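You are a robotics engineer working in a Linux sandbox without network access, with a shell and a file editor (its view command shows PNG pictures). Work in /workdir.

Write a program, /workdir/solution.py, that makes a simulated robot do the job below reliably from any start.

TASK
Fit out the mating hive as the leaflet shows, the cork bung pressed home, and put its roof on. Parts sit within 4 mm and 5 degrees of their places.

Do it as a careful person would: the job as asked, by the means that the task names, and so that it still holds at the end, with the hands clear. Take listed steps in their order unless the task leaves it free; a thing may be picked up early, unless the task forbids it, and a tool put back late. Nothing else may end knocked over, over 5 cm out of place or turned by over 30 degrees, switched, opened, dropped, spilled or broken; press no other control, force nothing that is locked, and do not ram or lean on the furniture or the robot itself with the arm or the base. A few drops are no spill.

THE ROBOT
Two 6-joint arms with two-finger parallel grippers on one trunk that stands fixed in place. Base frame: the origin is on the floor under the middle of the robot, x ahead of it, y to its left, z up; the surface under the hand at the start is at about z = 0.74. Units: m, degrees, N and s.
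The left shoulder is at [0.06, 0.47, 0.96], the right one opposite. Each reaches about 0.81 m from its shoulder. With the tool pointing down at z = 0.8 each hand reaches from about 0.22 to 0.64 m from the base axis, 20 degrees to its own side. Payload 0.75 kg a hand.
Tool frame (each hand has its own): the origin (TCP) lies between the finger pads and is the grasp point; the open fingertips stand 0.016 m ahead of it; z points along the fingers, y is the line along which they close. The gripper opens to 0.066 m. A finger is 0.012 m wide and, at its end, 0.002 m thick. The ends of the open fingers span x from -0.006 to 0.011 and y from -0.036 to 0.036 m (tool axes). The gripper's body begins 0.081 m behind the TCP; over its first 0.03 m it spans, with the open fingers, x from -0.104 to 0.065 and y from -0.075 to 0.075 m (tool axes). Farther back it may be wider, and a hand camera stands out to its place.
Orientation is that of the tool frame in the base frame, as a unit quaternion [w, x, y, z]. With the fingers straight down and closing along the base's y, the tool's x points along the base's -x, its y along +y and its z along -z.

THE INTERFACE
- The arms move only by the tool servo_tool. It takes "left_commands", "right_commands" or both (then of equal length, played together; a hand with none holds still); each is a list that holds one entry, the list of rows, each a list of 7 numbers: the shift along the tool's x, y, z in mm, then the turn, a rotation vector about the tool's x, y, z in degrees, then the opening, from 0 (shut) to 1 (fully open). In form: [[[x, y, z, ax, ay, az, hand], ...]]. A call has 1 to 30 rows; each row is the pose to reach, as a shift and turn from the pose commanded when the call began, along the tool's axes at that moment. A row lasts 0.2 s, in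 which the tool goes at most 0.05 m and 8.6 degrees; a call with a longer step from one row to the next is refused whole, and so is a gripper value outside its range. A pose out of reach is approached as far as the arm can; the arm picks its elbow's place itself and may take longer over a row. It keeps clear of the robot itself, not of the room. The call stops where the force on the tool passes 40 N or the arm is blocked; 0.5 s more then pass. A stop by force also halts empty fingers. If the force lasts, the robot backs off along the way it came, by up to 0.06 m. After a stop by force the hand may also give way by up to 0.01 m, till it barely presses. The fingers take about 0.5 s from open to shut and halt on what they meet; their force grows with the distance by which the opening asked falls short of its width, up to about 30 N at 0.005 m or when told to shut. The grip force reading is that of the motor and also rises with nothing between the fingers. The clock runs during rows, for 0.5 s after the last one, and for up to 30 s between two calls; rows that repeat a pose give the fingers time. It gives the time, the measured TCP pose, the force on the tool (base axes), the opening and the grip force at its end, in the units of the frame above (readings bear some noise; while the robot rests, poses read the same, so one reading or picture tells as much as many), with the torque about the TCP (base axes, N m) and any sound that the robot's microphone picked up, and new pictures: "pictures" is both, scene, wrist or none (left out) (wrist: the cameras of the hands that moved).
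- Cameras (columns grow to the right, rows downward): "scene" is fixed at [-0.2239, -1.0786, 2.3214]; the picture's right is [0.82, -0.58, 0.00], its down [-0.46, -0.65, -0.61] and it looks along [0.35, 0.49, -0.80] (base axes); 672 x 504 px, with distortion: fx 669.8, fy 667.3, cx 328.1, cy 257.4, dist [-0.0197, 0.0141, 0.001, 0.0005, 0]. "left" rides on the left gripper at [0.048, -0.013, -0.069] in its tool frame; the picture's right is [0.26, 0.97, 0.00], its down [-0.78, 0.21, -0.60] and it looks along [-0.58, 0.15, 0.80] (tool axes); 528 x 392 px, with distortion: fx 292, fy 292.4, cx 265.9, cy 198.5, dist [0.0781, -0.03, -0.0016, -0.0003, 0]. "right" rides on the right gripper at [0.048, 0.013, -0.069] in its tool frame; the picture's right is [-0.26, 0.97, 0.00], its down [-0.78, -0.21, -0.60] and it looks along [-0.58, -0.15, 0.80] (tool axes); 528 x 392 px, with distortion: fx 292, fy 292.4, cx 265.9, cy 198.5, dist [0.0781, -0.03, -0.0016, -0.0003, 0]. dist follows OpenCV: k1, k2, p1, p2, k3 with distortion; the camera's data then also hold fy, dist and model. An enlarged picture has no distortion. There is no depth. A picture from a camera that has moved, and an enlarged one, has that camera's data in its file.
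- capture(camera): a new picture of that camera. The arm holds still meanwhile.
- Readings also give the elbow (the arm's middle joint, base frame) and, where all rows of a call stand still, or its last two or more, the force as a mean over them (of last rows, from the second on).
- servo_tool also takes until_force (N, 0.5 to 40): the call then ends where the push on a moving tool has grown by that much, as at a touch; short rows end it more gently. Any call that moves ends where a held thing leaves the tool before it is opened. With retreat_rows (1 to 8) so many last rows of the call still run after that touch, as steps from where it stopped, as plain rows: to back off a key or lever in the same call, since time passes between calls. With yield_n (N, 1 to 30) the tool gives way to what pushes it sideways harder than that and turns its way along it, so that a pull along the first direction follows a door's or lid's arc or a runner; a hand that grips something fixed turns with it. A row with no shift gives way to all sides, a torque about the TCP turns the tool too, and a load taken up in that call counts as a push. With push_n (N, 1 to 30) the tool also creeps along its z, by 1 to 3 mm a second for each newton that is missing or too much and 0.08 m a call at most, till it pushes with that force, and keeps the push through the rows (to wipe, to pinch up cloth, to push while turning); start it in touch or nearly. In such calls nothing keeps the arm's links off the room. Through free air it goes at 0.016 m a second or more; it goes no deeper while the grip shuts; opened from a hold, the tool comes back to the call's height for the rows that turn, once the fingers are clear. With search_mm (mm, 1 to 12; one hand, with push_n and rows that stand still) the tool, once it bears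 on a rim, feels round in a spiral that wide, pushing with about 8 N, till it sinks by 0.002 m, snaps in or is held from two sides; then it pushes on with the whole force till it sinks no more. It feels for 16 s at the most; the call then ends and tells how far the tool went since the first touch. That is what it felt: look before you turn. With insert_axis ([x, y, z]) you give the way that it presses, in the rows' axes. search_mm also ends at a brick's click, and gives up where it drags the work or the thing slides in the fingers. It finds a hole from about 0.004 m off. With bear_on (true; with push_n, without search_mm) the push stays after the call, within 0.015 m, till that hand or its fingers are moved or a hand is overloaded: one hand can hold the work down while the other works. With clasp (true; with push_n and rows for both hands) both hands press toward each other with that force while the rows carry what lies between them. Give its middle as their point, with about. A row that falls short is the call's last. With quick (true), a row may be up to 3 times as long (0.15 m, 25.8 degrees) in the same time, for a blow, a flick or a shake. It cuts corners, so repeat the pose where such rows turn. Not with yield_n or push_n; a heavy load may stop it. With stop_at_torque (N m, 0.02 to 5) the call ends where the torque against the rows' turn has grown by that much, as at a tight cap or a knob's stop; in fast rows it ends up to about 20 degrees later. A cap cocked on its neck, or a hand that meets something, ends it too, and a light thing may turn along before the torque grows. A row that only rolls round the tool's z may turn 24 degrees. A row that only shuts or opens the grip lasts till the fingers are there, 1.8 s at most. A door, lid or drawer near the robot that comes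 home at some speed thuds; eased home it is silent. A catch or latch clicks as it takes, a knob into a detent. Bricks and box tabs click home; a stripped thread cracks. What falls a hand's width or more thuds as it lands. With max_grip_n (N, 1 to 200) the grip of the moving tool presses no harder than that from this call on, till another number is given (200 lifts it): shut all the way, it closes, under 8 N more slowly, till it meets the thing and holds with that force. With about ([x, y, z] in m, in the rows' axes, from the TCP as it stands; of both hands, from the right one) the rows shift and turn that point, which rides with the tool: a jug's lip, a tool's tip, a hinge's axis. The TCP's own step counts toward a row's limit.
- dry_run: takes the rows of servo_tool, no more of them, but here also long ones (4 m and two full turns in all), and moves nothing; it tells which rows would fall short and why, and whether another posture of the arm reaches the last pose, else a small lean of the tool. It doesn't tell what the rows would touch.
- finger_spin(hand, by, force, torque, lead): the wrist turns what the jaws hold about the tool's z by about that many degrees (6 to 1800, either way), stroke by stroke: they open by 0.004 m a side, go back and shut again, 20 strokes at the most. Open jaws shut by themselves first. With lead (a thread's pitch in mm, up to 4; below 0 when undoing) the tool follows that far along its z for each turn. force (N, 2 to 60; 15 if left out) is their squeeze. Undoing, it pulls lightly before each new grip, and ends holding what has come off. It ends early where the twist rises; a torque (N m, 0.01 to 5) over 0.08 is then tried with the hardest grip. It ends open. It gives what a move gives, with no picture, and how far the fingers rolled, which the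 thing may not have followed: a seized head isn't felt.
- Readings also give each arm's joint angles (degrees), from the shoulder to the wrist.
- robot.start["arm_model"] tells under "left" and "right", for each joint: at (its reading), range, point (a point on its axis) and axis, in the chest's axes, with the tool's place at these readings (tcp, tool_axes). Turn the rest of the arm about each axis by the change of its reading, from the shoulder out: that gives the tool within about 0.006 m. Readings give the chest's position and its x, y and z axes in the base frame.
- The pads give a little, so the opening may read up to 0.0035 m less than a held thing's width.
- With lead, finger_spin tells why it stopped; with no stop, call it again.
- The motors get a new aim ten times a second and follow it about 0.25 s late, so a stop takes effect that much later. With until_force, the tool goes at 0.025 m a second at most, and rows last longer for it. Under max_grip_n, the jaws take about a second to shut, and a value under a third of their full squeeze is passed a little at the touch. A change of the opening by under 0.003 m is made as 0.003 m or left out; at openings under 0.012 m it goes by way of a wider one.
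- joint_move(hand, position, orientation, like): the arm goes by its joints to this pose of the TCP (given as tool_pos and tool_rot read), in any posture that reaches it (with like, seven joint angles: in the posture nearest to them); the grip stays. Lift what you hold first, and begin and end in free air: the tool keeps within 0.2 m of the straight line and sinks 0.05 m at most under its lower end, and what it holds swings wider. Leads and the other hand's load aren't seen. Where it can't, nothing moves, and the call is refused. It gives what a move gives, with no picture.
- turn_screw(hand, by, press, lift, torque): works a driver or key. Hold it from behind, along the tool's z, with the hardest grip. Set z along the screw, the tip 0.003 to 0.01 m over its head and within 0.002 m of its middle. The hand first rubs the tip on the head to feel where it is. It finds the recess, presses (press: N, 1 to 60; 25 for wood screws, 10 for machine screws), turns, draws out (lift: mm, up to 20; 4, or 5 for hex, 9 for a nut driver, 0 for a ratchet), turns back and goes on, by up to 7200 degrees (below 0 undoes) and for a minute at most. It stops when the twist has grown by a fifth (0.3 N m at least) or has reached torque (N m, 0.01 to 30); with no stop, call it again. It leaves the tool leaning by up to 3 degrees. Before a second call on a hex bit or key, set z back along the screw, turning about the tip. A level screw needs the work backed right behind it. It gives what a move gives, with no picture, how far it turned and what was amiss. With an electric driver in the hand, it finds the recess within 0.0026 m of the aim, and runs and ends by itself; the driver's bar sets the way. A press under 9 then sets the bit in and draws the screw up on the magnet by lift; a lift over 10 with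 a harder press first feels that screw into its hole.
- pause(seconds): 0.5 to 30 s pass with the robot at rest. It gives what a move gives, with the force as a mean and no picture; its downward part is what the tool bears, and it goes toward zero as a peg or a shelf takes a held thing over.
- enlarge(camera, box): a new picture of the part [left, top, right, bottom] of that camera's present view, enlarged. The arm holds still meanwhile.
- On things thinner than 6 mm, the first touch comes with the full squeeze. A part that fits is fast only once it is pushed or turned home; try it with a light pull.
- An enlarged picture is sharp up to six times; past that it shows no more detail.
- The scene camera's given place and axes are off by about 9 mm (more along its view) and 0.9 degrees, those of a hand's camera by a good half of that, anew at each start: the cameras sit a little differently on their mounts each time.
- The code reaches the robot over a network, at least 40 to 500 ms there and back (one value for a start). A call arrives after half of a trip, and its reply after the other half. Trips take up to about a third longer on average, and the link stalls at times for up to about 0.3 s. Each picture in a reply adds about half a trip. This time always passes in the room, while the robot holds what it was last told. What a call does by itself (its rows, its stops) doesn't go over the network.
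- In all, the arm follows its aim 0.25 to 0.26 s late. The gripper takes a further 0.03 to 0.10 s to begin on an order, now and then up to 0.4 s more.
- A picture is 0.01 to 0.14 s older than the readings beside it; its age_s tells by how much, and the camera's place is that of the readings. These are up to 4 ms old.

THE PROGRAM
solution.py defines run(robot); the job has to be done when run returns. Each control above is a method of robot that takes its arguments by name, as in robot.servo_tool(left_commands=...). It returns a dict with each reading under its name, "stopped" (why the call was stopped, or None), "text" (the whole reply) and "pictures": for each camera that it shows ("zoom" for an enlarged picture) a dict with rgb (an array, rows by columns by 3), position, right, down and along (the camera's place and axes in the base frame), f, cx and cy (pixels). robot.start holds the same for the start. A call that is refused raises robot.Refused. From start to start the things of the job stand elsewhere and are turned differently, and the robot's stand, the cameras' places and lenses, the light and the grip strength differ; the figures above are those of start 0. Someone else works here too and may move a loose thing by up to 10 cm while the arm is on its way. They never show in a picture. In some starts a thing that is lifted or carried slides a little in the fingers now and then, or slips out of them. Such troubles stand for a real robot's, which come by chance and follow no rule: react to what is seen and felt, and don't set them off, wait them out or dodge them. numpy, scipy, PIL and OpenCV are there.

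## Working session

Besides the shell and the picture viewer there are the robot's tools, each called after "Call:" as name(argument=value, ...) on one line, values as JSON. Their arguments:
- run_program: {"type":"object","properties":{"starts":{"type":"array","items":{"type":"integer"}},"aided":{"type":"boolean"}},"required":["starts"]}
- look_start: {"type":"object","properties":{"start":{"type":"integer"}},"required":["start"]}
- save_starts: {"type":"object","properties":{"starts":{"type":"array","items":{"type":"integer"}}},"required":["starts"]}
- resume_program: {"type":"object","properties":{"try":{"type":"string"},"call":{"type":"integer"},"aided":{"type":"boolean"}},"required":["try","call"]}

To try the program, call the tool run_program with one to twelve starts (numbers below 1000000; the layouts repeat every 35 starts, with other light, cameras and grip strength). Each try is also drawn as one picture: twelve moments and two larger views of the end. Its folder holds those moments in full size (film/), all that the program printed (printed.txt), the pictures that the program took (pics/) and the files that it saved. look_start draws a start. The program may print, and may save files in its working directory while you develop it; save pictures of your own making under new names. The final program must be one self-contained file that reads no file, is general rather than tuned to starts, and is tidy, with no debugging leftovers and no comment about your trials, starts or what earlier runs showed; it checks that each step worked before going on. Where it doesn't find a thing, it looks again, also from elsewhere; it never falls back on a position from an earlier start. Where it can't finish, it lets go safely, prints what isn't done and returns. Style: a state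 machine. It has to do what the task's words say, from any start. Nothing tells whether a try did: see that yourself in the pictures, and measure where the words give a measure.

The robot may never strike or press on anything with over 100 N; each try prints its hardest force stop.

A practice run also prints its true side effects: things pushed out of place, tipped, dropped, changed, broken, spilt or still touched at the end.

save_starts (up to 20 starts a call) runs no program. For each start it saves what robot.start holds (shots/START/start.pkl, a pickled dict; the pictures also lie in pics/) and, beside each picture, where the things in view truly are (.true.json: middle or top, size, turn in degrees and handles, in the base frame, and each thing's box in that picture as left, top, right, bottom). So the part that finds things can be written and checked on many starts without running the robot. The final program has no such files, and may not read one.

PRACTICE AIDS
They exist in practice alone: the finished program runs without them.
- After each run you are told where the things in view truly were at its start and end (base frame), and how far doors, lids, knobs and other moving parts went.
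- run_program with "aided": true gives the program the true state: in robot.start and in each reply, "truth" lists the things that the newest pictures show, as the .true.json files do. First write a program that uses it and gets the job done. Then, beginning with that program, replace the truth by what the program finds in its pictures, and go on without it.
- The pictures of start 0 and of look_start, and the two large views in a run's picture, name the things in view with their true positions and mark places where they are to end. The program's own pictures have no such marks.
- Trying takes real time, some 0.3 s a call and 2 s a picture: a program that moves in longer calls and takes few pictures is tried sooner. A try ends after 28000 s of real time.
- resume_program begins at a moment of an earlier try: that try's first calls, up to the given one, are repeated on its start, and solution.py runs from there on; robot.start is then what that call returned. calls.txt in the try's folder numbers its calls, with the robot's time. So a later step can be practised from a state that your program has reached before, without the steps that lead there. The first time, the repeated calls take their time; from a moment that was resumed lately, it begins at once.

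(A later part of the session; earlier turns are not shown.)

```bash
cd /workdir && cat src/f_cell.py src/g_plan.py src/h_find.py
```

```text
# ------------------------------------------------------------------------------------------- cell

class Stuck(Exception):
    """No way was found to do something."""


class Cell:
    """The arms and things on the bench, and free ways between them."""

    def __init__(self, robot):
        self.robot, self.belief, kinds = robot, Belief(), catalogue()
        self.arms = left, right = [Arm(robot, self.belief, side) for side in ('left', 'right')]
        left.other, right.other = right, left
        self.things = [Thing(self.belief, name, kinds[name]) for name in ['box', 'stand', 'block'] + [name for name, _ in STEPS]]
        self.box, self.stand, self.block, *self.parts = self.things
        self.backs, self.room = [570.0, 700.0], []
        self.bound_room()

    def bound_room(self):
        """Whatever else stands on the bench stands behind the job's things, so keep in front of them."""
        for thing in self.things:
            if thing.site:
                side = int(thing.pose[1, 3] < 250)
                self.backs[side] = max(self.backs[side], apply(thing.pose, thing.shape.corners)[:, 0].max() + 20)
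        solids = [cuboid(200, 1200, -1200, 1200, 600, BENCH), cuboid(-200, 140, -300, 300, 600, 1000)]
        for x, (y0, y1, top) in zip(self.backs, ((260, 1200, 970), (-1200, 260, 1120))):
            solids.append(prism([(x, BENCH), (x + 0.3 * (top - BENCH), top), (1200, top), (1200, BENCH)], 1, y0, y1))
        self.room = [(Shape([(solid, 'room')], gap=2000), EYE4) for solid in solids]

    def bodies(self, *but):
        return [(thing.shape, thing.pose) for thing in self.things if thing.known and thing not in but]

    def obstacles(self, arm):
        return self.room + self.bodies(arm.held) + arm.other.bodies()

    @staticmethod
    def gaps(arm, q, bodies, opening=None):
        """The clearance of an arm and of what it holds at each set of readings."""
        centres, radii = arm.balls(q, arm.opening if opening is None else opening)
        if arm.held:
            probes = apply(arm.frames(q)[2] @ arm.held.local, arm.held.shape.probes)
            centres, radii = np.concatenate([centres, probes], -2), np.r_[radii, np.zeros(probes.shape[-2])]
        return clearance(centres, radii, bodies, 40.0)

    def widest_opening(self, arm, T, width):
        """How far the jaws may be open on their way down to a grip of this width at T."""
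        q, bodies = arm.solve(shift(z=[0, 8, 16, 28]) @ T), self.obstacles(arm)
        openings = np.minimum(width + 2 * np.array([14, 10, 7, ROOM]), OPEN)
        return max(openings, key=lambda opening: min(self.gaps(arm, q, bodies, opening).min(), 9))

    def route(self, arm, goal, opening):
        """Waypoints of a free way to these readings, or None."""
        bodies = self.obstacles(arm)
        first, last = self.gaps(arm, np.array([arm.q, goal]), bodies, opening)
        if last < 0:
            return None

        def free(path):
            fine = subdivided(np.vstack([arm.q, path]), 12, 4)
            done = np.arange(len(fine))
            needed = np.minimum(22, np.minimum(first - 2 + 2 * done, last - 2 + 2 * done[::-1]))
            return (self.gaps(arm, fine, bodies, opening) >= needed).all()

        def lifted(q):
            T = arm.frames(q)[2]
            inward = (arm.shoulder - T)[:2, 3] / norm((arm.shoulder - T)[:2, 3])
            steps = [(0, 0), (50, 0), (40, 60), (110, 0), (110, 90), (180, 60), (200, 160), (40, 180)]
            tries = arm.solve(np.array([shift(*(back * inward), up) @ T for up, back in steps]))
            return [via for k, via in enumerate(tries) if k == 0 or np.isfinite(strain(via))]

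        paths = [np.array([a, b, goal]) for a in lifted(arm.q) for b in lifted(goal)]
        paths.sort(key=lambda path: row_shares(np.vstack([arm.q, path]), 30, 8).sum())
        random = np.random.default_rng(0)
        for path in paths + [np.insert(path, 1, (path[0] + path[1]) / 2 + random.normal(0, (25, 15, 15, 20, 20, 40)), 0) for path in paths]:
            if np.isfinite(strain(path[1:-2])).all() and free(path):
                return path
        return None

    def travel(self, arm, T):
        """Take the tool to T, with the jaws open if they are empty. The other arm makes way if need be."""
        goal, jaws = arm.solve(T), None if arm.held else OPEN
        path = self.route(arm, goal, jaws)
        if path is None and not arm.other.held:
            self.park(arm.other)
            path = self.route(arm, goal, jaws)
        if path is None:
            raise Stuck(f'no free way for the {arm.side} arm')
        arm.swing(path, jaws)

    def park(self, arm):
        goal = arm.solve(shift(240, 560 * arm.sign, 1080) @ turn('y', -15) @ DOWN)
        path = self.route(arm, goal, OPEN)
        if path is None:
            raise Stuck(f'the {arm.side} arm cannot withdraw')
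        if norm(arm.q - goal) > 5:
            arm.swing(path, None if arm.held else OPEN)


class Eyes:
    """The cameras. A look enlarges a thing and corrects the belief by what the picture shows."""
    GOOD = 0.42

    def __init__(self, cell):
        self.cell, pictures = cell, cell.robot.start['pictures']
        self.lenses = {name: View.of(picture) for name, picture in pictures.items()}
        self.arms = {arm.side: arm for arm in cell.arms}
        self.cameras = {arm.side: arm.camera for arm in cell.arms}
        self.cameras['scene'] = Node(cell.belief, None, camera_reading(pictures['scene']), spread((6, 6, 14), 0.7))

    def screens(self, name, *but):
        """All that may hide something from a camera, in that camera's frame."""
        bodies = self.cell.bodies(*but) + [body for arm in self.cell.arms for body in arm.bodies(fingers_only=arm.side == name)]
        back = inv(self.cameras[name].pose)
        return [(shape, back @ T) for shape, T in bodies]

    def shoot(self, name, points=None, margin=0.0):
        """A new picture; an enlarged one if these points, in the camera's frame, fill less than the whole."""
        lens, width = self.lenses[name], np.inf
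        if points is not None:
            uv, scale = lens.pixels(points), lens.focal / np.median(points[:, 2])
            span = ((np.ptp(uv, axis=0) + 2 * margin * scale) / lens.size).max()
            width = max(span, 1 / 6, scale / 3.5)
        if width > 0.85:
            picture = self.cell.robot.capture(camera=name)['pictures'][name]
        else:
            half = width * lens.size / 2
            centre = np.clip((uv.min(0) + uv.max(0)) / 2, half, lens.size - half)
            box = np.r_[centre - half, centre + half].round().astype(int).tolist()
            picture = self.cell.robot.enlarge(camera=name, box=box)['pictures']['zoom']
        if name in self.arms:
            self.arms[name].read(camera_reading(picture) @ inv(self.arms[name].mount))
        return View.of(picture)

    def accept(self, name, node, shape, match):
        """Correct the belief by a match. Errors of the model itself count as noise, most of all along the view."""
        middle = apply(match.pose, shape.middle)[0]
        ray = match.pose[:3, :3].T @ middle / norm(middle)
        noise = spread_in(shift(*shape.middle), 0.15, 0.1 + 6 / shape.radius)
        noise[:3, :3] += np.outer(ray, ray) * (0.12 * norm(middle) / shape.radius) ** 2
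        self.cell.belief.correct(node, self.cameras[name], match, noise)

    def calibrate(self, arm):
        """Find how a hand's camera sits, from its open fingers."""
        shape = Shape([solid for side in (-1, 1) for solid in finger_solids(side, arm.opening / 2)], gap=1)
        match = self.shoot(arm.side).match(shape, inv(arm.camera.local), arm.tool.doubt(arm.camera), [])
        if match and match.score > 0.65:
            self.accept(arm.side, arm.tool, shape, match)
            return True
        return False

    def follow(self, name, view, thing):
        """Match a thing in a picture: True if it is found, False if it is missing, None if too little of it is in view."""
        camera, screens = self.cameras[name], self.screens(name, thing)
        M, doubt = thing.seen_from(camera)[0], thing.doubt(camera) + spread(0.3, 0.2)
        if thing.shape.lengths[view.samples(thing.shape, M, screens)].sum() < 40 + thing.shape.radius:
            return None
        slip = thing.play(5)
        near, far = (view.match(thing.shape, M, covariance, screens) for covariance in (doubt, doubt + slip))
        near_score = near.score if near and surprise(M, near.pose, doubt) < 30 else 0
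        if far and far.score > max(near_score + 0.06, self.GOOD + 0.08):
            thing.loosen(slip)
            near, near_score = far, far.score
        if near_score < self.GOOD:
            return False
        self.accept(name, thing, thing.shape, near)
        return True

    def look(self, name, thing, *others):
        """Enlarge the thing, and follow it and the others in that picture. The result is as that of follow."""
        M = thing.seen_from(self.cameras[name])[0]
        index = self.lenses[name].samples(thing.shape, M, self.screens(name, thing))
        if thing.shape.lengths[index].sum() < 40 + thing.shape.radius:
            return None
        others = [other for other in others if other and other.known]
        margin = 3 * np.sqrt(np.trace(thing.doubt(self.cameras[name])[:3, :3])) + (35 if others else 12)
        view = self.shoot(name, apply(M, thing.shape.points[index]), margin)
        for other in others:
            self.follow(name, view, other)
        return self.follow(name, view, thing)

    def vantage(self, arm, thing, poses, later=(), avoid=()):
        """The cost and the tool pose of the best view for an arm's camera on a thing at these poses.

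        The bodies in later stand about then; views from the directions in avoid add little."""
        target = np.mean([apply(T, thing.shape.middle)[0] for T in poses], 0)
        heading, pitch, distance, roll = grid(np.arange(0, 360, 15), (22, 35, 50, 65), (210, 290, 380, 480, 600), (-40, 0, 40, 180))
        aimed = shift(*target) @ turn('z', heading - 90) @ turn('x', -90 - pitch) @ shift(z=-distance)
        cameras = aimed @ turn('z', roll + 180) @ turn('x', -8)
        tools = cameras @ inv(arm.camera.local)
        q = arm.solve(tools)
        cost = strain(q) + distance / 250 + 3 * np.maximum(0, 2.3 * thing.shape.radius / distance - 1) + np.abs(q - arm.q).sum(1) / 400
        for direction in avoid:
            cost += 1.5 * (aimed[:, :3, 2] @ direction) ** 2
        cost[tools[:, 2, 3] < BENCH + 130] = np.inf
        keep = np.argsort(cost)[:min(350, np.isfinite(cost).sum())]
        screens = self.cell.bodies(thing) + arm.other.bodies() + list(later)
        if len(keep):
            keep = keep[self.cell.gaps(arm, q[keep], self.cell.obstacles(arm) + list(later), OPEN) > 30]
        if not len(keep):
            return np.inf, None
        probes = thing.shape.probes[::1 + len(thing.shape.probes) // 50]
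        eyes = np.repeat(cameras[keep, :3, 3], len(probes), 0)
        for T in poses:
            seen = ~hidden(np.tile(apply(T, probes), (len(keep), 1)), eyes, screens + [(thing.shape, T)])
            cost[keep] -= 2 / len(poses) * np.log(seen.reshape(len(keep), -1).mean(1) + 0.02)
        best = keep[cost[keep].argmin()]
        return cost[best], tools[best]


# --------------------------------------------------------------------------------------- planning

Leg = namedtuple('Leg', 'arm grip site')    # an arm takes a thing with a grip and brings it to a site
ROOM, SLACK = 4.5, 2.0                      # between a finger and a thing before it is taken, and once it is let go
MIDAIR = [shift(x, y, BENCH + z) @ turn('z', heading) for x, y, z, heading in zip(*grid((300, 380), (-40, 40), (290, 330), range(0, 360, 20)))]


def on_bench(shape, rest, x, y, heading):
    """The pose of a shape that lies on the bench, turned as in rest, with its middle over x, y."""
    middle = apply(rest, shape.middle)[0]
    return shift(x, y, BENCH) @ turn('z', heading) @ shift(-middle[0], -middle[1], -apply(rest, shape.corners)[:, 2].min()) @ rest


class Planner:
    """Chooses arms and grips, and where a thing has to be put down or handed over on its way."""
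    REGRASP, HANDOVER = 6.0, 5.0

    def __init__(self, cell):
        self.cell = cell

    @staticmethod
    def reach(arm, tools, rise):
        """The strain of a move between each tool pose and that far above it, and the readings on the way."""
        q = arm.solve(shift(z=np.array([0, 0.15, 0.45, 1]) * rise).reshape(4, *[1] * (tools.ndim - 2), 4, 4) @ tools)
        return strain(q).max(0), q

    def postures(self, arm, thing, grips, site, bodies, taking):
        """For each symmetry and grip, the cost of taking the thing from the site, or else of leaving it there."""
        T = site.pose
        cost, q = self.reach(arm, T @ thing.kind.symmetry[:, None] @ np.array([grip.tool for grip in grips]), max(site.rise, HOVER))
        widths = np.array([grip.width for grip in grips])
        for width in set(widths):
            which = np.isfinite(cost) & (widths == width)
            if which.any():
                balls = arm.balls(q[:, which], min(width + 2 * (ROOM if taking else SLACK), OPEN))
                gap = clearance(*balls, bodies + [(thing.shape, T)] * taking, 4.0).min(0)
                cost[which] += np.where(gap > 0.5, 4 - gap, np.inf)
        return cost

    def table(self, thing, grips, site, taking=True):
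        """The cost at a site for each arm and grip, in one row, at the best symmetry."""
        bodies = self.cell.room + self.cell.bodies(thing)
        return np.concatenate([self.postures(arm, thing, grips, site, bodies, taking).min(0) for arm in self.cell.arms])

    def free_spots(self, thing, reserved=()):
        """Sites on the bench with room all round: the nearest to the right arm, and the nearest to both arms."""
        x, y = grid(np.arange(330, 620, 20), np.arange(-740, 440, 20))
        left, right = (np.hypot(x - arm.shoulder[0, 3], y - arm.shoulder[1, 3]) for arm in self.cell.arms)
        bodies, sites = self.cell.room[2:] + self.cell.bodies(thing) + list(reserved), []
        headings = (0,) if len(thing.kind.symmetry) > 2 else range(0, 360 // len(thing.kind.symmetry), 30)
        for rest in thing.kind.rests:
            for heading in headings:
                T = on_bench(thing.shape, rest, x, y, heading)
                probes = apply(T, thing.shape.probes[::1 + len(thing.shape.probes) // 60])
                gap = clearance(probes, 0.0, bodies, 45.0)
                gap[probes[..., 0].min(1) < 295] = 0
                for cost in (np.abs(right - 380), np.maximum(right, left - 60)):
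                    best = np.where(gap > 14, cost - 3 * gap, np.inf).argmin()
                    if gap[best] > 14:
                        sites.append(Site(None, T[best], ()))
        return sites

    def berths(self, thing):
        """Free sites in the stand and in the block."""
        sites = [Site(getattr(self.cell, base), local, gates) for base, local, gates in thing.kind.berths]
        return [site for site in sites if site.base.known and
                clearance(apply(site.pose, thing.shape.probes), 0.0, self.cell.bodies(thing, site.base)) > 5]

    def handovers(self, thing, grips, giver, givable):
        """For each grip of the giver and of the taker, the cost of the best handover, and the thing's pose in it."""
        tools, turned = np.array([grip.tool for grip in grips]), thing.kind.symmetry[:, None] @ np.array([grip.tool for grip in grips])
        cost, where = np.full((len(grips),) * 2, np.inf), np.zeros((len(grips),) * 2, int)
        if np.ptp((tools @ PINCH)[:, :3, 3], axis=0).max() < 10:
            return cost, where
        poses, taker = np.array(MIDAIR)[:, None] @ shift(z=-thing.shape.high[2]), giver.other
        giving, taking = self.reach(giver, poses @ tools, HOVER)[0], self.reach(taker, poses[:, None] @ turned, HOVER)[0]
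        centres, radii = taker.hand_balls(max(grip.width for grip in grips) + 2 * ROOM)
        centres = apply(shift(z=[-HOVER, -12, 0, 12, HOVER])[:, None, None] @ turned, centres)
        for k in np.flatnonzero(givable & np.isfinite(giving).any(0)):
            gap = clearance(centres, radii, giver.hand_bodies(tools[k], grips[k].width + 2 * ROOM), 20.0).min(0)
            total = (giving[:, k, None, None] + taking + np.where(gap > 8, (20 - gap) / 8, np.inf)).min(1)
            cost[k], where[k] = total.min(0), total.argmin(0)
        return cost, where

    def ways(self, thing, roundabout):
        """The grips, and for each arm and grip the least cost of getting the thing into it, with the legs that do so."""
        arms, grips = self.cell.arms, list(thing.kind.grips)
        if thing.holder:
            grips.append(Grip(inv(thing.local), thing.holder.grip.width, np.inf))
        count, own = len(grips), np.tile([grip.cost for grip in grips], 2)
        if thing.holder:
            cost = np.where(np.arange(2 * count) == (arms.index(thing.holder) + 1) * count - 1, 0, np.inf)
        else:
            cost = self.table(thing, grips, thing.whereabouts) + own
        legs = [[Leg(arms[k // count], grips[k % count], None)] for k in range(2 * count)]

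        def offer(k, price, source, site):
            if price < cost[k]:
                cost[k] = price
                legs[k] = legs[source][:-1] + [legs[source][-1]._replace(site=site), Leg(arms[k // count], grips[k % count], None)]

        if roundabout:
            sites = [(site, self.table(thing, grips, site)) for site in self.berths(thing) + self.free_spots(thing)]
            for _ in range(2):
                for site, there in sites:
                    source = (cost + there).argmin()
                    for k, price in enumerate(cost[source] + there[source] + self.REGRASP + there + own):
                        offer(k, price, source, site)
            for first, giver in zip((0, count), arms):
                passing, where = self.handovers(thing, grips, giver, np.isfinite(cost[first:first + count]))
                passing += cost[first:first + count, None] + own[:count] + self.HANDOVER
                for k, source in enumerate(passing.argmin(0)):
                    site = Site(None, MIDAIR[where[source, k]] @ shift(z=-thing.shape.high[2]), None)
                    offer(count - first + k, passing[source, k], first + source, site)
        return grips, cost, legs

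    def plan(self, thing, goals):
        """The cost and the legs of the best way to bring the thing to one of these sites."""
        best = np.inf, None
        for roundabout in (False, True):
            grips, cost, legs = self.ways(thing, roundabout)
            for goal in goals:
                total = cost + self.table(thing, grips, goal, taking=False)
                k = total.argmin()
                if total[k] < best[0]:
                    best = total[k], legs[k][:-1] + [legs[k][-1]._replace(site=goal)]
            if best[0] < self.HANDOVER + 2:
                break
        return best


# ---------------------------------------------------------------------------------------- finding

class Finder:
    def __init__(self, cell, eyes):
        self.cell, self.eyes = cell, eyes
```

```bash
cd /workdir && cat src/j_job.py dev/hooks.py dev/aided.py dev/truth.py dev/util.py pics.py dev/offline.py dev/fake.py
```

```text
# -------------------------------------------------------------------------------------------- job

class Lost(Exception):
    """A thing is not where it was believed to be."""


class Job:
    """The state machine. Each state is a method that returns the next state."""

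    def __init__(self, robot):
        self.cell = Cell(robot)
        self.eyes, self.planner = Eyes(self.cell), Planner(self.cell)
        self.finder = Finder(self.cell, self.eyes)
        self.fitted, self.troubles = [], 0
        self.thing = self.goals = self.legs = self.site = None

    def run(self):
        state = self.survey
        while state:
            try:
                state = state()
            except (Lost, Stuck, Stopped, self.cell.robot.Refused) as trouble:
                state = self.recover(trouble)

    def recover(self, trouble):
        raise trouble

    # -- deciding

    def survey(self):
        for arm in self.cell.arms:
            self.eyes.calibrate(arm)
        self.finder.survey()
        return self.choose

    def choose(self):
        if len(self.fitted) == len(STEPS):
            return self.finish
        name, local = STEPS[len(self.fitted)]
        things = [thing for thing in self.cell.parts if thing.name == name and thing not in self.fitted]
        self.goals = [Site(self.cell.box, local, things[0].kind.gates)]
        self.thing = min(things, key=lambda thing: thing.pose[1, 3])
        return self.plan

    def plan(self):
        cost, self.legs = self.planner.plan(self.thing, self.goals)
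        if not self.legs:
            raise Stuck(f'no way to move the {self.thing.name}')
        return self.carry if self.thing.holder else self.reach

    # -- taking

    def reach(self):
        thing, (arm, grip, _) = self.thing, self.legs[0]
        bodies = self.cell.room + self.cell.bodies(thing) + (arm.other.bodies() if thing.holder else [])
        cost = self.planner.postures(arm, thing, [grip], thing.whereabouts, bodies, True)[:, 0]
        arm.grip = grip._replace(tool=thing.kind.symmetry[cost.argmin()] @ grip.tool)
        expected = thing.pose @ arm.grip.tool
        self.cell.travel(arm, shift(z=HOVER) @ expected)
        if not self.eyes.look(arm.side, thing, thing.site and thing.site.base):
            raise Lost(thing)
        distance, angle = apart(expected, thing.pose @ arm.grip.tool)
        return self.grasp if distance < 12 and angle < 8 or thing.holder else self.plan

    def grasp(self):
        thing, arm = self.thing, self.legs[0].arm
        giver, site = thing.holder, thing.whereabouts
        opening = self.cell.widest_opening(arm, thing.pose @ arm.grip.tool, arm.grip.width)
        arm.glide(shift(z=22) @ thing.pose @ arm.grip.tool, jaws=opening)
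        if self.eyes.look(arm.side, thing) is False:
            raise Lost(thing)
        T = thing.pose @ arm.grip.tool
        arm.settle(shift(z=22) @ T, 1.5)
        arm.glide(T, 8)
        arm.settle(T, 0.9, 4)
        arm.set_jaws(0)
        if not arm.has(arm.grip):
            arm.set_jaws(opening)
            arm.glide(shift(z=HOVER) @ T)
            raise Lost(thing)
        thing.hold(arm, arm.grip)
        arm.held = thing
        if giver:
            giver.held = None
            giver.set_jaws(giver.grip.width + 2 * ROOM)
            giver.glide(shift(z=HOVER) @ giver.tool.pose)
        else:
            arm.glide(shift(z=12) @ T, 6, free=False)
            arm.glide(shift(z=max(site.rise, HOVER)) @ T)
        self.check_hold(arm)
        return self.plan

    def check_hold(self, arm):
        if not arm.has(arm.grip) or self.eyes.look(arm.side, arm.held) is False:
            raise Lost(arm.held)

    # -- bringing

    def tool_at(self, height):
        """The tool's pose with the held thing this high over its site."""
        return shift(z=height) @ self.site.pose @ inv(self.thing.local)

    def carry(self):
        thing, (arm, grip, site) = self.thing, self.legs[0]
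        if site.gates is None:
            self.cell.travel(arm, site.pose @ inv(thing.local))
            self.legs.pop(0)
            return self.reach
        cost = self.planner.postures(arm, thing, [grip], site, self.cell.room + self.cell.bodies(thing), False)[:, 0]
        self.site = site._replace(local=site.local @ thing.kind.symmetry[cost.argmin()])
        self.cell.travel(arm, self.tool_at(site.rise + 5))
        if site.gates:
            later = arm.bodies(arm.solve(self.tool_at(0))) + [(thing.shape, self.site.pose)]
            poses = [shift(z=gate + 3) @ self.site.pose for gate in site.gates]
            cost, T = self.eyes.vantage(arm.other, thing, poses, later[:-1], [arm.camera.pose[:3, 2]])
            if T is not None:
                self.cell.travel(arm.other, T)
        return self.insert

    def watch(self, arm):
        """Look at the held thing and its site from both hands."""
        seen = [self.eyes.look(side, self.thing, self.site.base) for side in (arm.other.side, arm.side)]
        if not arm.has(arm.grip) or not any(seen):
            raise Lost(self.thing)

    def align(self, arm, height):
        for _ in range(4):
            arm.settle(self.tool_at(height), 1.5, 2)
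            self.watch(arm)
            error = arm.miss(self.tool_at(height))
            arm.settle(self.tool_at(height))
            if error < 2.5:
                return

    def lower(self, arm, height):
        """Go down to this height, and tell whether the thing got there."""
        arm.glide(self.tool_at(height), 6, free=False)
        return (self.thing.pose - self.site.pose)[2, 3] < max(height, 0) + 2.5

    def insert(self):
        arm, gates = self.thing.holder, self.site.gates
        for gate in gates:
            for attempt in range(5):
                self.align(arm, gate + 3.5)
                if self.lower(arm, max(gate - 7, -1.5)):
                    break
                self.thing.loosen(self.thing.play(1))
            else:
                raise Stuck(f'the {self.thing.name} does not go in')
        if not gates or gates[-1] > 6:
            arm.glide(self.tool_at(4))
            arm.settle(self.tool_at(4), 1.0, 3)
            self.lower(arm, -1.5)
        return self.release

    def release(self):
        thing, arm = self.thing, self.thing.holder
        arm.set_jaws(arm.grip.width + 2 * SLACK + 1)
        arm.held = None
        thing.rest(self.site, 1.5)
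        T = arm.tool.pose
        arm.glide(shift(z=15) @ T, 6, free=False)
        arm.glide(shift(z=HOVER) @ T)
        arm.set_jaws(OPEN)
        seen = [self.eyes.look(side, thing, self.site.base) for side in (arm.side, arm.other.side)[:1 + bool(self.site.gates)]]
        if not any(seen):
            raise Lost(thing)
        if self.legs[0].site is not self.goals[0]:
            return self.plan
        self.fitted.append(thing)
        return self.choose

    def finish(self):
        for arm in self.cell.arms:
            self.cell.park(arm)


def run(robot):
    Job(robot).run()
# ======== development hooks (not part of the final program)
import pickle, time, traceback
np.set_printoptions(precision=1, suppress=True, linewidth=200)
LOG, PICS, TRUTH, DEV = [], [], {}, {}
def log(*a):
    LOG.append('%4d %6.1f ' % (DEV.get('calls', 0), DEV.get('time', 0)) + ' '.join(str(x) for x in a))
def deg6(t): return np.r_[t[:3], np.degrees(t[3:])]
class Spy:
    def __init__(self, robot):
        self._r, self.start, self.Refused = robot, robot.start, robot.Refused
        self.note(robot.start)
    def note(self, r):
        if r.get('truth'):
            DEV['truth'] = r['truth']
            names = {t['name'] for t in r['truth']}
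            for n in names: TRUTH[n] = [t for t in r['truth'] if t['name'] == n] + [t for t in TRUTH.get(n, [])[sum(t['name'] == n for t in r['truth']):]]
        DEV['time'] = r.get('time_s', DEV.get('time', 0)); DEV['reply'] = r
        if 'left_tool_pos' in r: DEV['move'] = r
    def __getattr__(self, name):
        def call(**k):
            DEV['calls'] = DEV.get('calls', 0) + 1
            r = getattr(self._r, name)(**k); self.note(r)
            if r.get('stopped'): log('STOPPED', name, r['stopped'])
            for line in str(r.get('text', '')).splitlines():
                if any(w in line.lower() for w in ('sound', 'heard', 'short', 'slid', 'left the')): log('TEXT', line[:200])
            return r
        return call
def truth_error(thing):
    c = [true_pose(t) for t in DEV.get('truth', []) if NAMES.get(t['name']) == thing.name]
    if not c: return ''
    m = lambda T: apply(T, CENTRE[thing.name])[0]
    T = min(c, key=lambda T: norm(m(T) - m(thing.pose)))
    t = [t for t in DEV['truth'] if NAMES.get(t['name']) == thing.name and np.allclose(true_pose(t), T)][0]
    return 'vs truth %s tilt %s/%.0f' % (m(thing.pose) - m(T), t['tilt'], np.degrees(np.arccos(np.clip(thing.pose[2, 2], -1, 1))))
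def overlay(view, items, label):
    if not PICS or PICS[-1]['view'] is not view:
        if PICS: PICS[-1]['view'] = None
        PICS.append(dict(view=view, jpg=cv2.imencode('.jpg', np.ascontiguousarray(view.rgb[..., ::-1]).astype(np.uint8), [1, 93])[1], focal=view.focal, centre=view.centre, dots=[], label=[], call=DEV.get('calls'), fits=[]))
    PICS[-1]['dots'] += items; PICS[-1]['label'].append(label)
_follow, _match = Eyes.follow, View.match
def match(self, shape, M, covariance, bodies):
    m = _match(self, shape, M, covariance, bodies); DEV.setdefault('scores', []).append('%.2f/%.0f' % (m.score, surprise(M, m.pose, covariance)) if m else '-'); DEV['match'] = m
    return m
def follow(self, name, view, thing):
    cam = self.cameras[name]; before = thing.seen_from(cam)[0]; doubt = thing.doubt(cam); DEV['scores'] = []
    r = _follow(self, name, view, thing); M = thing.seen_from(cam)[0]
    index = view.samples(thing.shape, M, self.screens(name, thing))
    overlay(view, [(view.pixels(apply(M, thing.shape.points[index])).astype(np.float16), r)], '%s %s' % (thing.name, DEV['scores']))
    PICS[-1]['fits'].append(dict(name=thing.name, before=before, after=M, doubt=doubt, camera=name, C=cam.pose, result=r, others=[(t.name, t.pose) for t in self.cell.things if t.known and t is not thing], arms=[(a.q, a.opening, a.tool.pose) for a in self.cell.arms]))
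    log('  pic', len(PICS) - 1, name, thing.name, r, *DEV['scores'], 'len %.0f' % thing.shape.lengths[index].sum(), 'moved', deg6(log6(inv(before) @ M)), truth_error(thing))
    return r
Eyes.follow, View.match = follow, match
def traced(cls, name, text=None):
    f = getattr(cls, name)
    def g(self, *a, **k):
        t = time.process_time(); r = f(self, *a, **k)
        if text: log(text(self, r, *a), '(%.1fs)' % (time.process_time() - t) if time.process_time() - t > 2 else '')
        return r
    g.__name__ = name; setattr(cls, name, g)
def lean(g): return np.degrees(np.arccos(-g.tool[2, 2]))
def show(legs):
    f = lambda l: '%s%d>%s' % (l.arm.side[0].upper(), round(lean(l.grip)), 'air' if l.site.gates is None else l.site.base.name if l.site.base else '(%d,%d)' % tuple(l.site.local[:2, 3]))
    return ' '.join(map(f, legs)) if legs else 'NONE'
traced(Planner, 'plan', lambda s, r, thing, goals: 'PLAN %s %.1f %s' % (thing.name, r[0], show(r[1])))
traced(Arm, 'settle', lambda s, r, T, *a: '    settle %s miss %.1f' % (s.side, s.miss(T)))
traced(Arm, 'swing', lambda s, r, p, *a: '    swing %s off %s' % (s.side, s.q - p[-1]))
traced(Arm, 'set_jaws', lambda s, r, o, *a: '    jaws %s %.0f -> %.1f force %s' % (s.side, o, s.opening, DEV['move'][s.side + '_finger_force']))
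traced(Eyes, 'calibrate', lambda s, r, arm: 'calibrate %s %s %s %s' % (arm.side, r, DEV['scores'][-1], deg6(log6(inv(arm.mount) @ arm.camera.local))))
traced(Job, 'lower', lambda s, r, arm, h: '  lower %.1f %s at %s' % (h, r, deg6(log6(inv(s.site.pose) @ s.thing.pose))))
traced(Job, 'check_hold', lambda s, r, arm: '  in hand %s' % deg6(log6(inv(PINCH) @ arm.held.local @ arm.grip.tool @ PINCH)))
traced(Job, 'release', lambda s, r: 'RELEASED %s off %s' % (s.thing.name, deg6(log6(inv(s.site.pose) @ s.thing.pose))))
def stated(name):
    f = getattr(Job, name)
    def g(self, *a):
        log('==', name, self.thing.name if self.thing else '', *a); return f(self, *a)
    setattr(Job, name, g)
for _n in ('reach', 'grasp', 'carry', 'insert', 'release', 'recover', 'finish'): stated(_n)
def run(robot):
    job = None
    try:
        job = Job(Spy(robot)); DEV['job'] = job
        DEV.get('main', Job.run)(job)
    except BaseException:
        log(traceback.format_exc()); print(traceback.format_exc()[-300:])
    finally:
        for p in PICS: p['view'] = None
        open('log.txt', 'w').write('\n'.join(LOG)); pickle.dump(dict(pics=PICS, data=DEV.get('data')), open('log.pkl', 'wb'))
        print('fitted', len(job.fitted) if job else None, 'calls', DEV.get('calls'), 'cpu %.0f' % time.process_time())
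def cheat_survey(self):
    cell = self.cell
    for arm in cell.arms: cell.park(arm)
    for n in ('scene', 'left', 'right'): cell.robot.capture(camera=n)
    truth = [t for l in TRUTH.values() for t in l if t['name'] in NAMES]
    for t in sorted(truth, key=lambda t: t['name'] != 'frame stand'):
        n = NAMES[t['name']]; T = true_pose(t)
        free = [x for x in cell.things if x.name == n and not x.known]
        if not free: continue
        if n in ('frame', 'excluder'):
            x = (inv(cell.stand.pose) @ T)[0, 3]
            free[0].rest(Site(cell.stand, shift(min(STAND_SLOTS, key=lambda s: abs(s - x)), 0, BAR_TOP), (111, 13)), 0.8)
        else:
            T[2, 3] = BENCH if T[2, 2] > 0.99 else T[2, 3]
            free[0].rest(Site(None, T, ()), 2)
    log('unknown', [t.name for t in cell.things if not t.known])
    cell.bound_room()
    for n in ('left', 'right', 'scene'):
        for t in (cell.box, cell.parts[-1], cell.parts[0], cell.parts[8]):
            if t.known: self.eyes.look(n, t)
Finder.survey = cheat_survey
NAMES={'hive box':'box','frame stand':'stand','syrup feeder':'feeder','feeder float':'float','entrance slide':'slide','crown board':'crown board','queen cage':'cage','hive roof':'roof','cork bung':'cork','slotted block':'block','comb frame':'frame','queen excluder':'excluder'}
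CENTRE={'box':(0,-15,65.25),'stand':(0,0,62.25),'feeder':(0,0,22),'float':(0,0,18),'slide':(0,-13,42),'crown board':(0,0,11.9),'cage':(0,0,33.5),'roof':(0,0,31),'cork':(0,0,10.8),'block':(0,0,17.5),'frame':(0,0,-50.15),'excluder':(0,0,-54.5)}
def true_pose(t):
    n=NAMES[t['name']]; tilt=t['tilt']
    if n=='slide' and tilt==90: tilt=-90
    return shift(*np.array(t['centre'])*1000)@turn('z',t['yaw'])@turn('x',tilt if tilt and abs(tilt)>20 else 0)@shift(*-np.array(CENTRE[n],float))
import sys,pickle,time; sys.path[:0]=['/workdir','/workdir/dev']
from hive import *
from mont import mont
np.set_printoptions(precision=2,suppress=True,linewidth=170)
NAMES={'hive box':'box','frame stand':'stand','syrup feeder':'feeder','feeder float':'float','entrance slide':'slide','crown board':'crown board','queen cage':'cage','hive roof':'roof','cork bung':'cork','slotted block':'block','comb frame':'frame','queen excluder':'excluder'}
def draw(view,shape,M,bodies=(),im=None,col=(0,255,0),k=1):
    if im is None: im=cv2.resize(np.ascontiguousarray(view.rgb[...,::-1]).astype(np.uint8),None,fx=k,fy=k,interpolation=cv2.INTER_CUBIC)
    idx=view.samples(shape,M,bodies)
    for u,v in (view.pixels(apply(M,shape.points[idx]))+.5)*k-.5: cv2.circle(im,(int(u*16),int(v*16)),12,col,-1,cv2.LINE_AA,4)
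    return im
exec(open('/workdir/dev/truth.py').read())
import glob
def load(run):
    d=[x for x in glob.glob('/workdir/runs/%s*'%run)]; d=[x for x in d if x.endswith(run)] or d
    return pickle.load(open(d[0]+'/log.pkl','rb'))['pics']
def view_of(p): return View(cv2.imdecode(p['jpg'],1)[...,::-1].copy(),p['focal'],p['centre'])
def crop(im,k,u,v,w,h): return im[int(v*k):int((v+h)*k),int(u*k):int((u+w)*k)]
"""pics.py RUN first last|list [cols scale] : overlays of logged looks -> pics/a.png"""
import sys,pickle,glob,cv2,numpy as np
from mont import mont
d=glob.glob('/workdir/runs/%s*'%sys.argv[1]); d=[x for x in d if x.endswith(sys.argv[1])] or d
P=pickle.load(open(d[0]+'/log.pkl','rb'))['pics']
ks=[k for a in sys.argv[2].split(',') for k in (range(int(a.split('-')[0]),int(a.split('-')[1])+1) if '-' in a else [int(a)]) if k<len(P)]
cols=int(sys.argv[3]) if len(sys.argv)>3 else 4; sc=float(sys.argv[4]) if len(sys.argv)>4 else .9
ims=[]
for k in ks:
    im=cv2.imdecode(P[k]['jpg'],1); f=sc*528/im.shape[1]; im=cv2.resize(im,None,fx=f,fy=f,interpolation=cv2.INTER_AREA if f<1 else cv2.INTER_CUBIC)
    for n,(uv,r) in enumerate(P[k]['dots'] if len(sys.argv)<6 else []):
        for u,v in (uv.astype(float)+.5)*f-.5: cv2.circle(im,(int(u*16),int(v*16)),10,[(0,255,0),(255,255,0),(255,0,255)][n%3] if r else (0,0,255),-1,cv2.LINE_AA,4)
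    ims.append(im)
mont(ims,'/workdir/pics/a.png',cols,['%d %s'%(k,' '.join(P[k]['label']).replace("'",'')[:48]) for k in ks])
"""offline.py START : run solution.py's logic on a perfect kinematic stand-in (looks always succeed)"""
import sys,pickle,types,os; sys.path[:0]=['/workdir']
import solution as S, numpy as np
from solution import *
LAY=pickle.load(open('/workdir/dev/layouts.pkl','rb'))
class Fake:
    class Refused(Exception): pass
    def __init__(s,n):
        s.start=pickle.load(open(f'/workdir/shots/{n}/start.pkl','rb')); s.start['truth']=LAY[n]; s.r={k:v for k,v in s.start.items() if k!='truth'}; s.r['stopped']=None; s.r['text']=''
    def capture(s,camera): return dict(pictures=s.start['pictures'])
    def servo_tool(s,**k):
        job=DEV['job']
        for arm in job.cell.arms:
            rows=k.get(arm.side+'_commands')
            if not rows: continue
            R=np.array(rows[0]); assert len(R)<=30
            P=[EYE4]+[exp6(np.r_[r[:3],np.radians(r[3:6])]) for r in R]
            for a,b in zip(P,P[1:]): assert apart(a,b)[0]<50 and apart(a,b)[1]<8.6,apart(a,b)
            q=arm.q.copy(); C=joint_frames(arm.aim)[-1]
            for p in P[1:]:
                aim=joint_angles(C@p); m,h=arm.play(q)
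                for _ in range(3): q=np.clip(q,aim-m-h,aim-m+h); m,h=arm.play(q)
            T=arm.shoulder@joint_frames(q)[-1]; x,y,z,w=Rotation.from_matrix(T[:3,:3]).as_quat()
            s.r[arm.side+'_tool_pos']=T[:3,3]/1000; s.r[arm.side+'_tool_rot']=[w,x,y,z]
            s.r[arm.side+'_opening']=R[-1,6]*.066 if R[-1,6]>0 else (arm.grip.width-1)/1000
            s.r['time_s']+=len(R)*.2+.5
        return dict(s.r)
Eyes.look=lambda *a:True; Eyes.calibrate=lambda *a:True
os.makedirs('/tmp/off',exist_ok=True); os.chdir('/tmp/off')
for n in sys.argv[1:]:
    LOG.clear(); TRUTH.clear(); DEV['calls']=0; S.run(Fake(int(n))); os.rename('log.txt',f'log{n}.txt'); print(n,DEV['time'])
from util import *
import types
LAY=pickle.load(open('/workdir/dev/layouts.pkl','rb'))
def populate(cell,truth):
    for t in sorted(truth,key=lambda t:t['name']!='frame stand'):
        n=NAMES[t['name']]; T=true_pose(t)
        free=[x for x in cell.things if x.name==n and not x.known]
        if not free or any(x.name==n and x.known and norm(x.pose[:3,3]-T[:3,3])<15 for x in cell.things): continue
        if n in('frame','excluder') and cell.stand.known: free[0].rest(Site(cell.stand,inv(cell.stand.pose)@T,(111,13)),1)
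        else: free[0].rest(Site(None,T,()),1)
    cell.bound_room()
def make(s):
    robot=types.SimpleNamespace(start=pickle.load(open(f'/workdir/shots/{s}/start.pkl','rb')))
    cell=Cell(robot); truth=list(LAY[s]); names=[t['name'] for t in truth]
    if 'frame stand' not in names: truth.append(dict(name='frame stand',centre=[.5,.22,.802],yaw=-90,tilt=0))
    populate(cell,truth)
    for k,x in enumerate([t for t in cell.things if t.name in('frame','excluder')]):
        if not x.known:
            for sl in STAND_SLOTS[::1 if x.name=='frame' else -1]:
                if all(norm(y.local[:3,3]-(sl,0,BAR_TOP))>15 for y in cell.things if y.parent is cell.stand): x.rest(Site(cell.stand,shift(sl,0,BAR_TOP),(111,13)),1); break
    for x in cell.things:
        if not x.known:
            for X,Y in [(370,-470),(400,-420),(350,-560),(410,-560),(330,-400),(330,-640),(330,-250),(330,-120),(450,-350)]:
                T=shift(X,Y,BENCH)@turn('z',-90)
                if clearance(apply(T,x.shape.probes),0.,cell.bodies())>12: x.rest(Site(None,T,()),1); break
    return cell
def lean(g): return np.degrees(np.arccos(-g.tool[2,2]))
def show(legs):
    if not legs: return 'NONE'
    f=lambda l:'%s%d>%s'%(l.arm.side[0].upper(),round(lean(l.grip)),'air' if l.site.gates is None else l.site.base.name if l.site.base else '(%d,%d)'%tuple(l.site.local[:2,3]))
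    return ' '.join(map(f,legs))
```

```bash
cd /workdir && ls runs && sed -n 1,130p runs/011_start8/log.txt | cut -c1-190
```

```text
002_start0
003_start0
004_start1
006_start4
007_start11
007_start15
007_start8
008_start39
008_start4
009_start1
009_start2
009_start37
010_start11
010_start8
011_start8
   1    0.0 calibrate left True 0.81/3 [-3.6  3.3  3.8  0.  -0.2  0. ] 
   2    0.0 calibrate right True 0.78/2 [ 4.1  0.6 -4.1  0.  -0.   0.1] 
   3    5.9     swing left off [-0.4  0.4 -0.1  0.5 -0.1 -0.1] 
   4   10.2     swing right off [ 0.5  0.2 -0.3 -0.6  0.1  0.5] 
   7   10.2 unknown []
   8   10.2   pic 0 left crown board True 0.72/3 0.72/3 len 786 moved [-11.1   9.4 -14.    2.3   0.7  -2.7] vs truth [ 0.  -0.2 -0.1] tilt 0/0
   9   10.2   pic 1 right roof True 0.78/4 0.78/3 len 1364 moved [-10.5   5.  -18.    0.2   1.9  -0.5] vs truth [-0.   0.2 -0. ] tilt 0/0
  10   10.2   pic 2 scene box True 0.66/3 0.66/3 len 6006 moved [ -9.2 -33.6  -5.9  -1.1   0.3   0.1] vs truth [-0.4  0.1  0.2] tilt 0/0
  11   10.2   pic 3 scene roof True 0.79/24 0.79/17 len 1981 moved [-1.   1.8 -3.6  0.5 -0.3  1.2] vs truth [-0.7 -0.3 -0. ] tilt 0/0
  12   10.2   pic 4 scene feeder True 0.71/1 0.71/1 len 1418 moved [ 0.6 -0.8  0.1  0.  -0.1  0.4] vs truth [-0.6 -0.  -0. ] tilt 0/0
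  13   10.2   pic 5 scene crown board True 0.84/1 0.84/0 len 1157 moved [ 0.3  1.2 -0.  -0.  -0.   0.6] vs truth [ 0.1  0.8 -0.1] tilt 0/0
  13   10.2 PLAN feeder 0.0 R0>box 
  13   10.2 == reach feeder
  14   22.7     swing right off [ 0.4 -0.1  0.  -0.2 -0.3  0.4] 
  15   22.7   pic 6 right feeder True 0.65/4 0.66/2 len 1215 moved [ 2.   2.5  1.7 -0.4 -1.1  0.5] vs truth [-0.5 -0.3  0. ] tilt 0/0
  15   22.7 == grasp feeder
  17   25.3   pic 7 right feeder True 0.66/1 0.66/1 len 1064 moved [ 0.2  0.1 -0.2  0.1 -0.1  0.1] vs truth [-0.5 -0.3  0. ] tilt 0/0
  17   25.3     settle right miss 0.5 
  22   33.5     settle right miss 1.2 
  23   34.9     jaws right 0 -> 3.0 force 31.1 
  26   38.7   pic 8 right feeder True 0.63/3 0.64/0 len 890 moved [ 0.9 -0.1 -2.4  0.1 -0.3  0. ] vs truth [ 0.   0.1 -0. ] tilt 0/0
  26   38.7   in hand [-0.7 -0.2  2.3 -0.1 -0.2 -0. ] 
  26   38.7 PLAN feeder 0.0 R0>box 
  26   38.7 == carry feeder
  28   50.2     swing right off [-0.1 -0.3  1.1 -0.  -0.5 -0.1] 
  29   55.6     swing left off [ 0.1  0.3 -0.7  0.5 -0.  -0.4] 
  29   55.6 == insert feeder
  30   57.2     settle right miss 1.0 
  31   57.2   pic 9 left box True 0.66/1 0.56/4 len 2966 moved [ 1.2  6.5  8.   0.7 -0.4 -0. ] vs truth [1.5 0.2 0.2] tilt 0/0
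  31   57.2   pic 9 left feeder True 0.63/9 0.63/1 len 1143 moved [ 0.8 -2.2  0.1 -0.2 -1.2 -0.4] vs truth [ 1.4  1.3 -0.1] tilt 1/1
  32   57.2   pic 10 right box True 0.71/26 0.72/2 len 606 moved [-4.  -1.7  1.  -0.3  0.5 -0.1] vs truth [1.6 0.3 0.3] tilt 0/0
  32   57.2   pic 10 right feeder True 0.65/6 0.65/0 len 848 moved [-0.3 -0.1  0.1 -0.   0.2  0.1] vs truth [ 1.6  0.5 -0.7] tilt 1/1
  34   62.8     settle right miss 0.8 
  34   62.8     settle right miss 0.8 
  35   62.8   pic 11 left box True 0.66/2 0.67/1 len 1948 moved [ 0.2  0.2 -0.   0.  -0.1  0.1] vs truth [1.5 0.3 0.3] tilt 0/0
  35   62.8   pic 11 left feeder True 0.62/9 0.65/0 len 1143 moved [ 0.4  0.1  0.2  0.   0.2 -0.1] vs truth [ 1.4 -0.6 -1.5] tilt 1/0
  36   62.8   pic 12 right box True 0.72/2 0.72/1 len 606 moved [-0.1 -0.3 -0.1 -0.1 -0.  -0.1] vs truth [1.5 0.3 0.3] tilt 0/0
  36   62.8   pic 12 right feeder True 0.64/3 0.64/0 len 890 moved [-0.1 -0.   0.1 -0.   0.1  0. ] vs truth [ 0.9  1.1 -1.1] tilt 1/0
  40   70.8     settle right miss 0.9 
  41   72.6   lower 42.3 True at [ 0.3 -1.2 43.  -0.   0.  -0. ] 
  42   74.6     settle right miss 0.9 
  43   76.2   lower -1.5 True at [ 0.1 -1.   1.3 -0.1 -0.1 -0.3] 
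  43   76.2 == release feeder
  44   77.8     jaws right 9 -> 7.9 force 0.0 
  47   83.2     jaws right 66 -> 66.0 force 0.1 
  48   83.2   pic 13 right box True 0.69/4 0.69/2 len 2962 moved [-0.6 -0.6 -0.4 -0.3  0.  -0.1] vs truth [1.6 0.3 0.3] tilt 0/0
  48   83.2   pic 13 right feeder True 0.64/4 0.60/7 len 1097 moved [ 1.1 -0.2  1.5  0.1 -0.   0.1] vs truth [ 1.   0.8 -1.1] tilt 0/0
  49   83.2   pic 14 left box True 0.70/1 0.70/1 len 2747 moved [ 0.2  0.   0.2 -0.  -0.   0. ] vs truth [1.6 0.3 0.3] tilt 0/0
  49   83.2   pic 14 left feeder True 0.71/4 0.70/0 len 926 moved [-0.5  0.1  0.6  0.1  0.1 -0.1] vs truth [ 0.9  0.4 -0.5] tilt 0/0
  49   83.2 RELEASED feeder off [ 0.7 -0.1  2.   0.2  0.1  0.1] 
  49   83.2 PLAN float 0.0 R0>box 
  49   83.2 == reach float
  50   90.2     swing right off [-0.1 -0.3 -0.1 -0.1 -0.1 -0.6] 
  51   90.2   pic 15 right float True 0.69/4 0.69/1 len 480 moved [ 3.  -4.2  0.5 -0.1  0.   0.5] vs truth [ 2.3 -1.5  0. ] tilt 0/0
  51   90.2 == grasp float
  53   92.6   pic 16 right float True 0.68/1 0.68/0 len 464 moved [-0.1  0.2 -0.1  0.   0.   0.1] vs truth [ 2.4 -1.5  0. ] tilt 0/0
  53   92.6     settle right miss 1.0 
  55   96.6     settle right miss 0.6 
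  56   98.0     jaws right 0 -> 12.5 force 30.6 
  59  101.8   pic 17 right float True 0.58/1 0.55/0 len 324 moved [-0.7  0.4 -0.8  0.3 -0.3 -0. ] vs truth [ 2.  -1.5  0.1] tilt 1/0
  59  101.8   in hand [ 0.8 -0.   0.8 -0.4 -0.2  0. ] 
  59  101.8 PLAN float 0.0 R0>box 
  59  101.8 == carry float
  60  108.4     swing right off [ 0.1  0.1  0.1  0.  -0.1  0. ] 
  61  110.7     swing left off [-0.3 -0.1 -0.2  0.4 -0.2 -0.8] 
  61  110.7 == insert float
  62  112.3     settle right miss 0.5 
  63  112.3   pic 18 left box True 0.75/3 0.75/3 len 1347 moved [-0.3 -0.2 -1.3 -0.1  0.1 -0. ] vs truth [1.1 0.5 0.3] tilt 0/0
  63  112.3   pic 18 left float True 0.59/4 0.59/0 len 412 moved [-1.4 -0.2 -1.3  0.   0.2 -0. ] vs truth [ 1.   0.2 -0.6] tilt 1/0
  64  112.3   pic 19 right box True 0.72/4 0.72/1 len 1083 moved [ 1.1 -0.6 -0.5 -0.1  0.   0. ] vs truth [1.2 0.4 0.3] tilt 0/0
  64  112.3   pic 19 right float True 0.59/1 0.60/0 len 324 moved [-0.1  0.1  0.2  0.  -0.  -0.1] vs truth [0.2 0.3 0. ] tilt 1/0
  67  118.8     settle right miss 0.8 
  68  120.5   lower 34.0 True at [-0.2  1.1 35.3 -0.  -0.1  0.1] 
  69  122.5     settle right miss 0.9 
  70  124.1   lower -1.5 False at [-0.7  2.2  3.   0.6  0.2  0. ] 
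  70  124.1 == release float
  71  126.6     jaws right 19 -> 18.5 force 0.1 
  74  131.6     jaws right 66 -> 66.0 force 0.2 
  75  131.6   pic 20 right box True 0.72/2 0.72/1 len 1593 moved [ 0.2 -0.5 -0.2 -0.   0.1 -0.1] vs truth [1.2 0.4 0.3] tilt 0/0
  75  131.6   pic 20 right float True 0.56/1 0.61/2 len 389 moved [ 0.8  0.9  0.4 -0.2 -0.1  0. ] vs truth [-0.3 -0.4 -3.3] tilt 0/0
  76  131.6   pic 21 left box True 0.77/2 0.77/1 len 1147 moved [ 0.2  0.3 -0.  -0.  -0.   0. ] vs truth [1.2 0.4 0.3] tilt 0/0
  76  131.6   pic 21 left float True 0.10/0 0.73/1 len 84 moved [ 1.4  1.6  2.3  0.2 -0.8 -0. ] vs truth [ 1.5 -1.1 -1. ] tilt 0/1
  76  131.6 RELEASED float off [ 2.2  2.5  2.7  0.  -0.9  0. ] 
  76  131.6 PLAN float 0.5 R12>box 
  76  131.6 == reach float
  77  137.7     swing right off [-0.2 -0.3 -0.5 -0.5  0.3  0.1] 
  78  137.7   pic 22 right float True 0.70/2 0.70/1 len 467 moved [-1.7  0.8  0.6  0.1 -0.  -0.1] vs truth [ 0.4 -1.3  0. ] tilt 0/0
  78  137.7 == grasp float
  80  140.1   pic 23 right float True 0.69/1 0.69/0 len 456 moved [ 0.4  0.1  0.2  0.  -0.  -0.1] vs truth [ 0.4 -1.2  0. ] tilt 0/0
  80  140.1     settle right miss 1.1 
  83  145.6     settle right miss 0.6 
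  84  147.0     jaws right 0 -> 12.5 force 30.4 
  87  150.8   pic 24 right float True 0.59/1 0.59/0 len 319 moved [ 0.3 -0.1  1.3 -0.2  0.1  0. ] vs truth [ 0.3 -0.8  0.9] tilt 0/0
  87  150.8   in hand [ 0.5 -0.1 -1.1 -0.2 -0.  -0. ] 
  87  150.8 PLAN float 0.3 R12>box 
  87  150.8 == carry float
  88  156.2     swing right off [-0.2  0.3  0.   0.3  0.2 -0.2] 
  89  158.5     swing left off [ 0.1 -0.5  1.  -0.1 -0.1  0.9] 
  89  158.5 == insert float
  90  160.1     settle right miss 1.0 
  91  160.1   pic 25 left box True 0.72/2 0.72/2 len 1338 moved [-0.3  0.2 -1.  -0.  -0.   0. ] vs truth [1.1 0.5 0.3] tilt 0/0
  91  160.1   pic 25 left float True 0.57/1 0.56/0 len 414 moved [ 0.4  0.5 -0.3  0.2  0.1  0. ] vs truth [0.5 0.9 0.4] tilt 0/0
  92  160.1   pic 26 right box True 0.76/11 0.76/2 len 1961 moved [ 0.6 -1.7 -0.4 -0.3  0.   0.1] vs truth [1.1 0.5 0.3] tilt 0/0
  92  160.1   pic 26 right float True 0.63/1 0.64/1 len 312 moved [-0.  -0.1  0.1 -0.   0.  -0.1] vs truth [-0.1  0.6 -0.3] tilt 0/0
  96  167.9     settle right miss 0.4 
  97  169.8   lower 34.0 True at [-0.4 -0.3 36.2 -0.3 -0.1 -0. ] 
  99  173.1     settle right miss 0.7 
 100  174.7   lower -1.5 False at [-0.5 -1.1  3.4 -0.4  0.   0.1] 
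 100  174.7 == release float
 101  176.6     jaws right 19 -> 18.5 force 0.0 
 104  181.9     jaws right 66 -> 66.0 force 0.1 
 105  181.9   pic 27 right box True 0.78/0 0.78/0 len 1893 moved [ 0.1  0.   0.1  0.  -0.  -0. ] vs truth [1.1 0.5 0.3] tilt 0/0
 105  181.9   pic 27 right float True 0.55/2 0.63/2 len 461 moved [-0.7 -1.2  4.1 -0.2  0.1 -0.5] vs truth [1.  0.1 0.5] tilt 0/0
 106  181.9   pic 28 left box True 0.74/3 0.73/0 len 1388 moved [-0.2  0.3 -0.1 -0.  -0.   0. ] vs truth [1.1 0.5 0.3] tilt 0/0
 106  181.9   pic 28 left float True 0.69/1 0.69/0 len 84 moved [-0.  -0.  -0.6  0.1  0.   0. ] vs truth [ 1.   0.1 -0.1] tilt 0/0
 106  181.9 RELEASED float off [-0.7 -1.2  3.5 -0.1  0.2 -0.5] 
 106  181.9 PLAN excluder 12.5 L35>air R24>box (5.9s)
 106  181.9 == reach excluder
 107  196.3     swing left off [-0.  -0.   0.1  0.  -0.3 -0.5] 
 108  196.3   pic 29 left stand True 0.66/3 0.64/2 len 738 moved [-3.5 -3.8 -0.9 -0.7  0.3  0. ] vs truth [-0.7  1.1  0.2] tilt 0/0
 108  196.3   pic 29 left excluder True 0.75/1 0.75/0 len 365 moved [ 0.   0.3  0.2 -0.  -0.5  0.1] vs truth [-0.5  0.8 -0.6] tilt 0/0
 108  196.3 == grasp excluder
 110  199.3   pic 30 left excluder True 0.77/2 0.78/2 len 320 moved [-0.   0.2 -0.1  0.  -0.4 -0. ] vs truth [-0.4  0.6 -0.7] tilt 0/1
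 110  199.3     settle left miss 1.2 
 111  202.0     settle left miss 0.4 
 112  203.4     jaws left 0 -> 15.2 force 30.1 
 115  208.4   pic 31 left excluder True 0.81/2 0.82/2 len 299 moved [ 0.6 -0.  -1.4 -1.6  0.  -0.3] vs truth [-2.4 -0.7 -3.1] tilt 1/2
 115  208.4   in hand [-0.5  0.3  0.5 -0.1 -1.5  0.3] 
 115  208.4 PLAN excluder 10.2 L37>air R24>box (4.7s)
 115  208.4 == carry excluder
```

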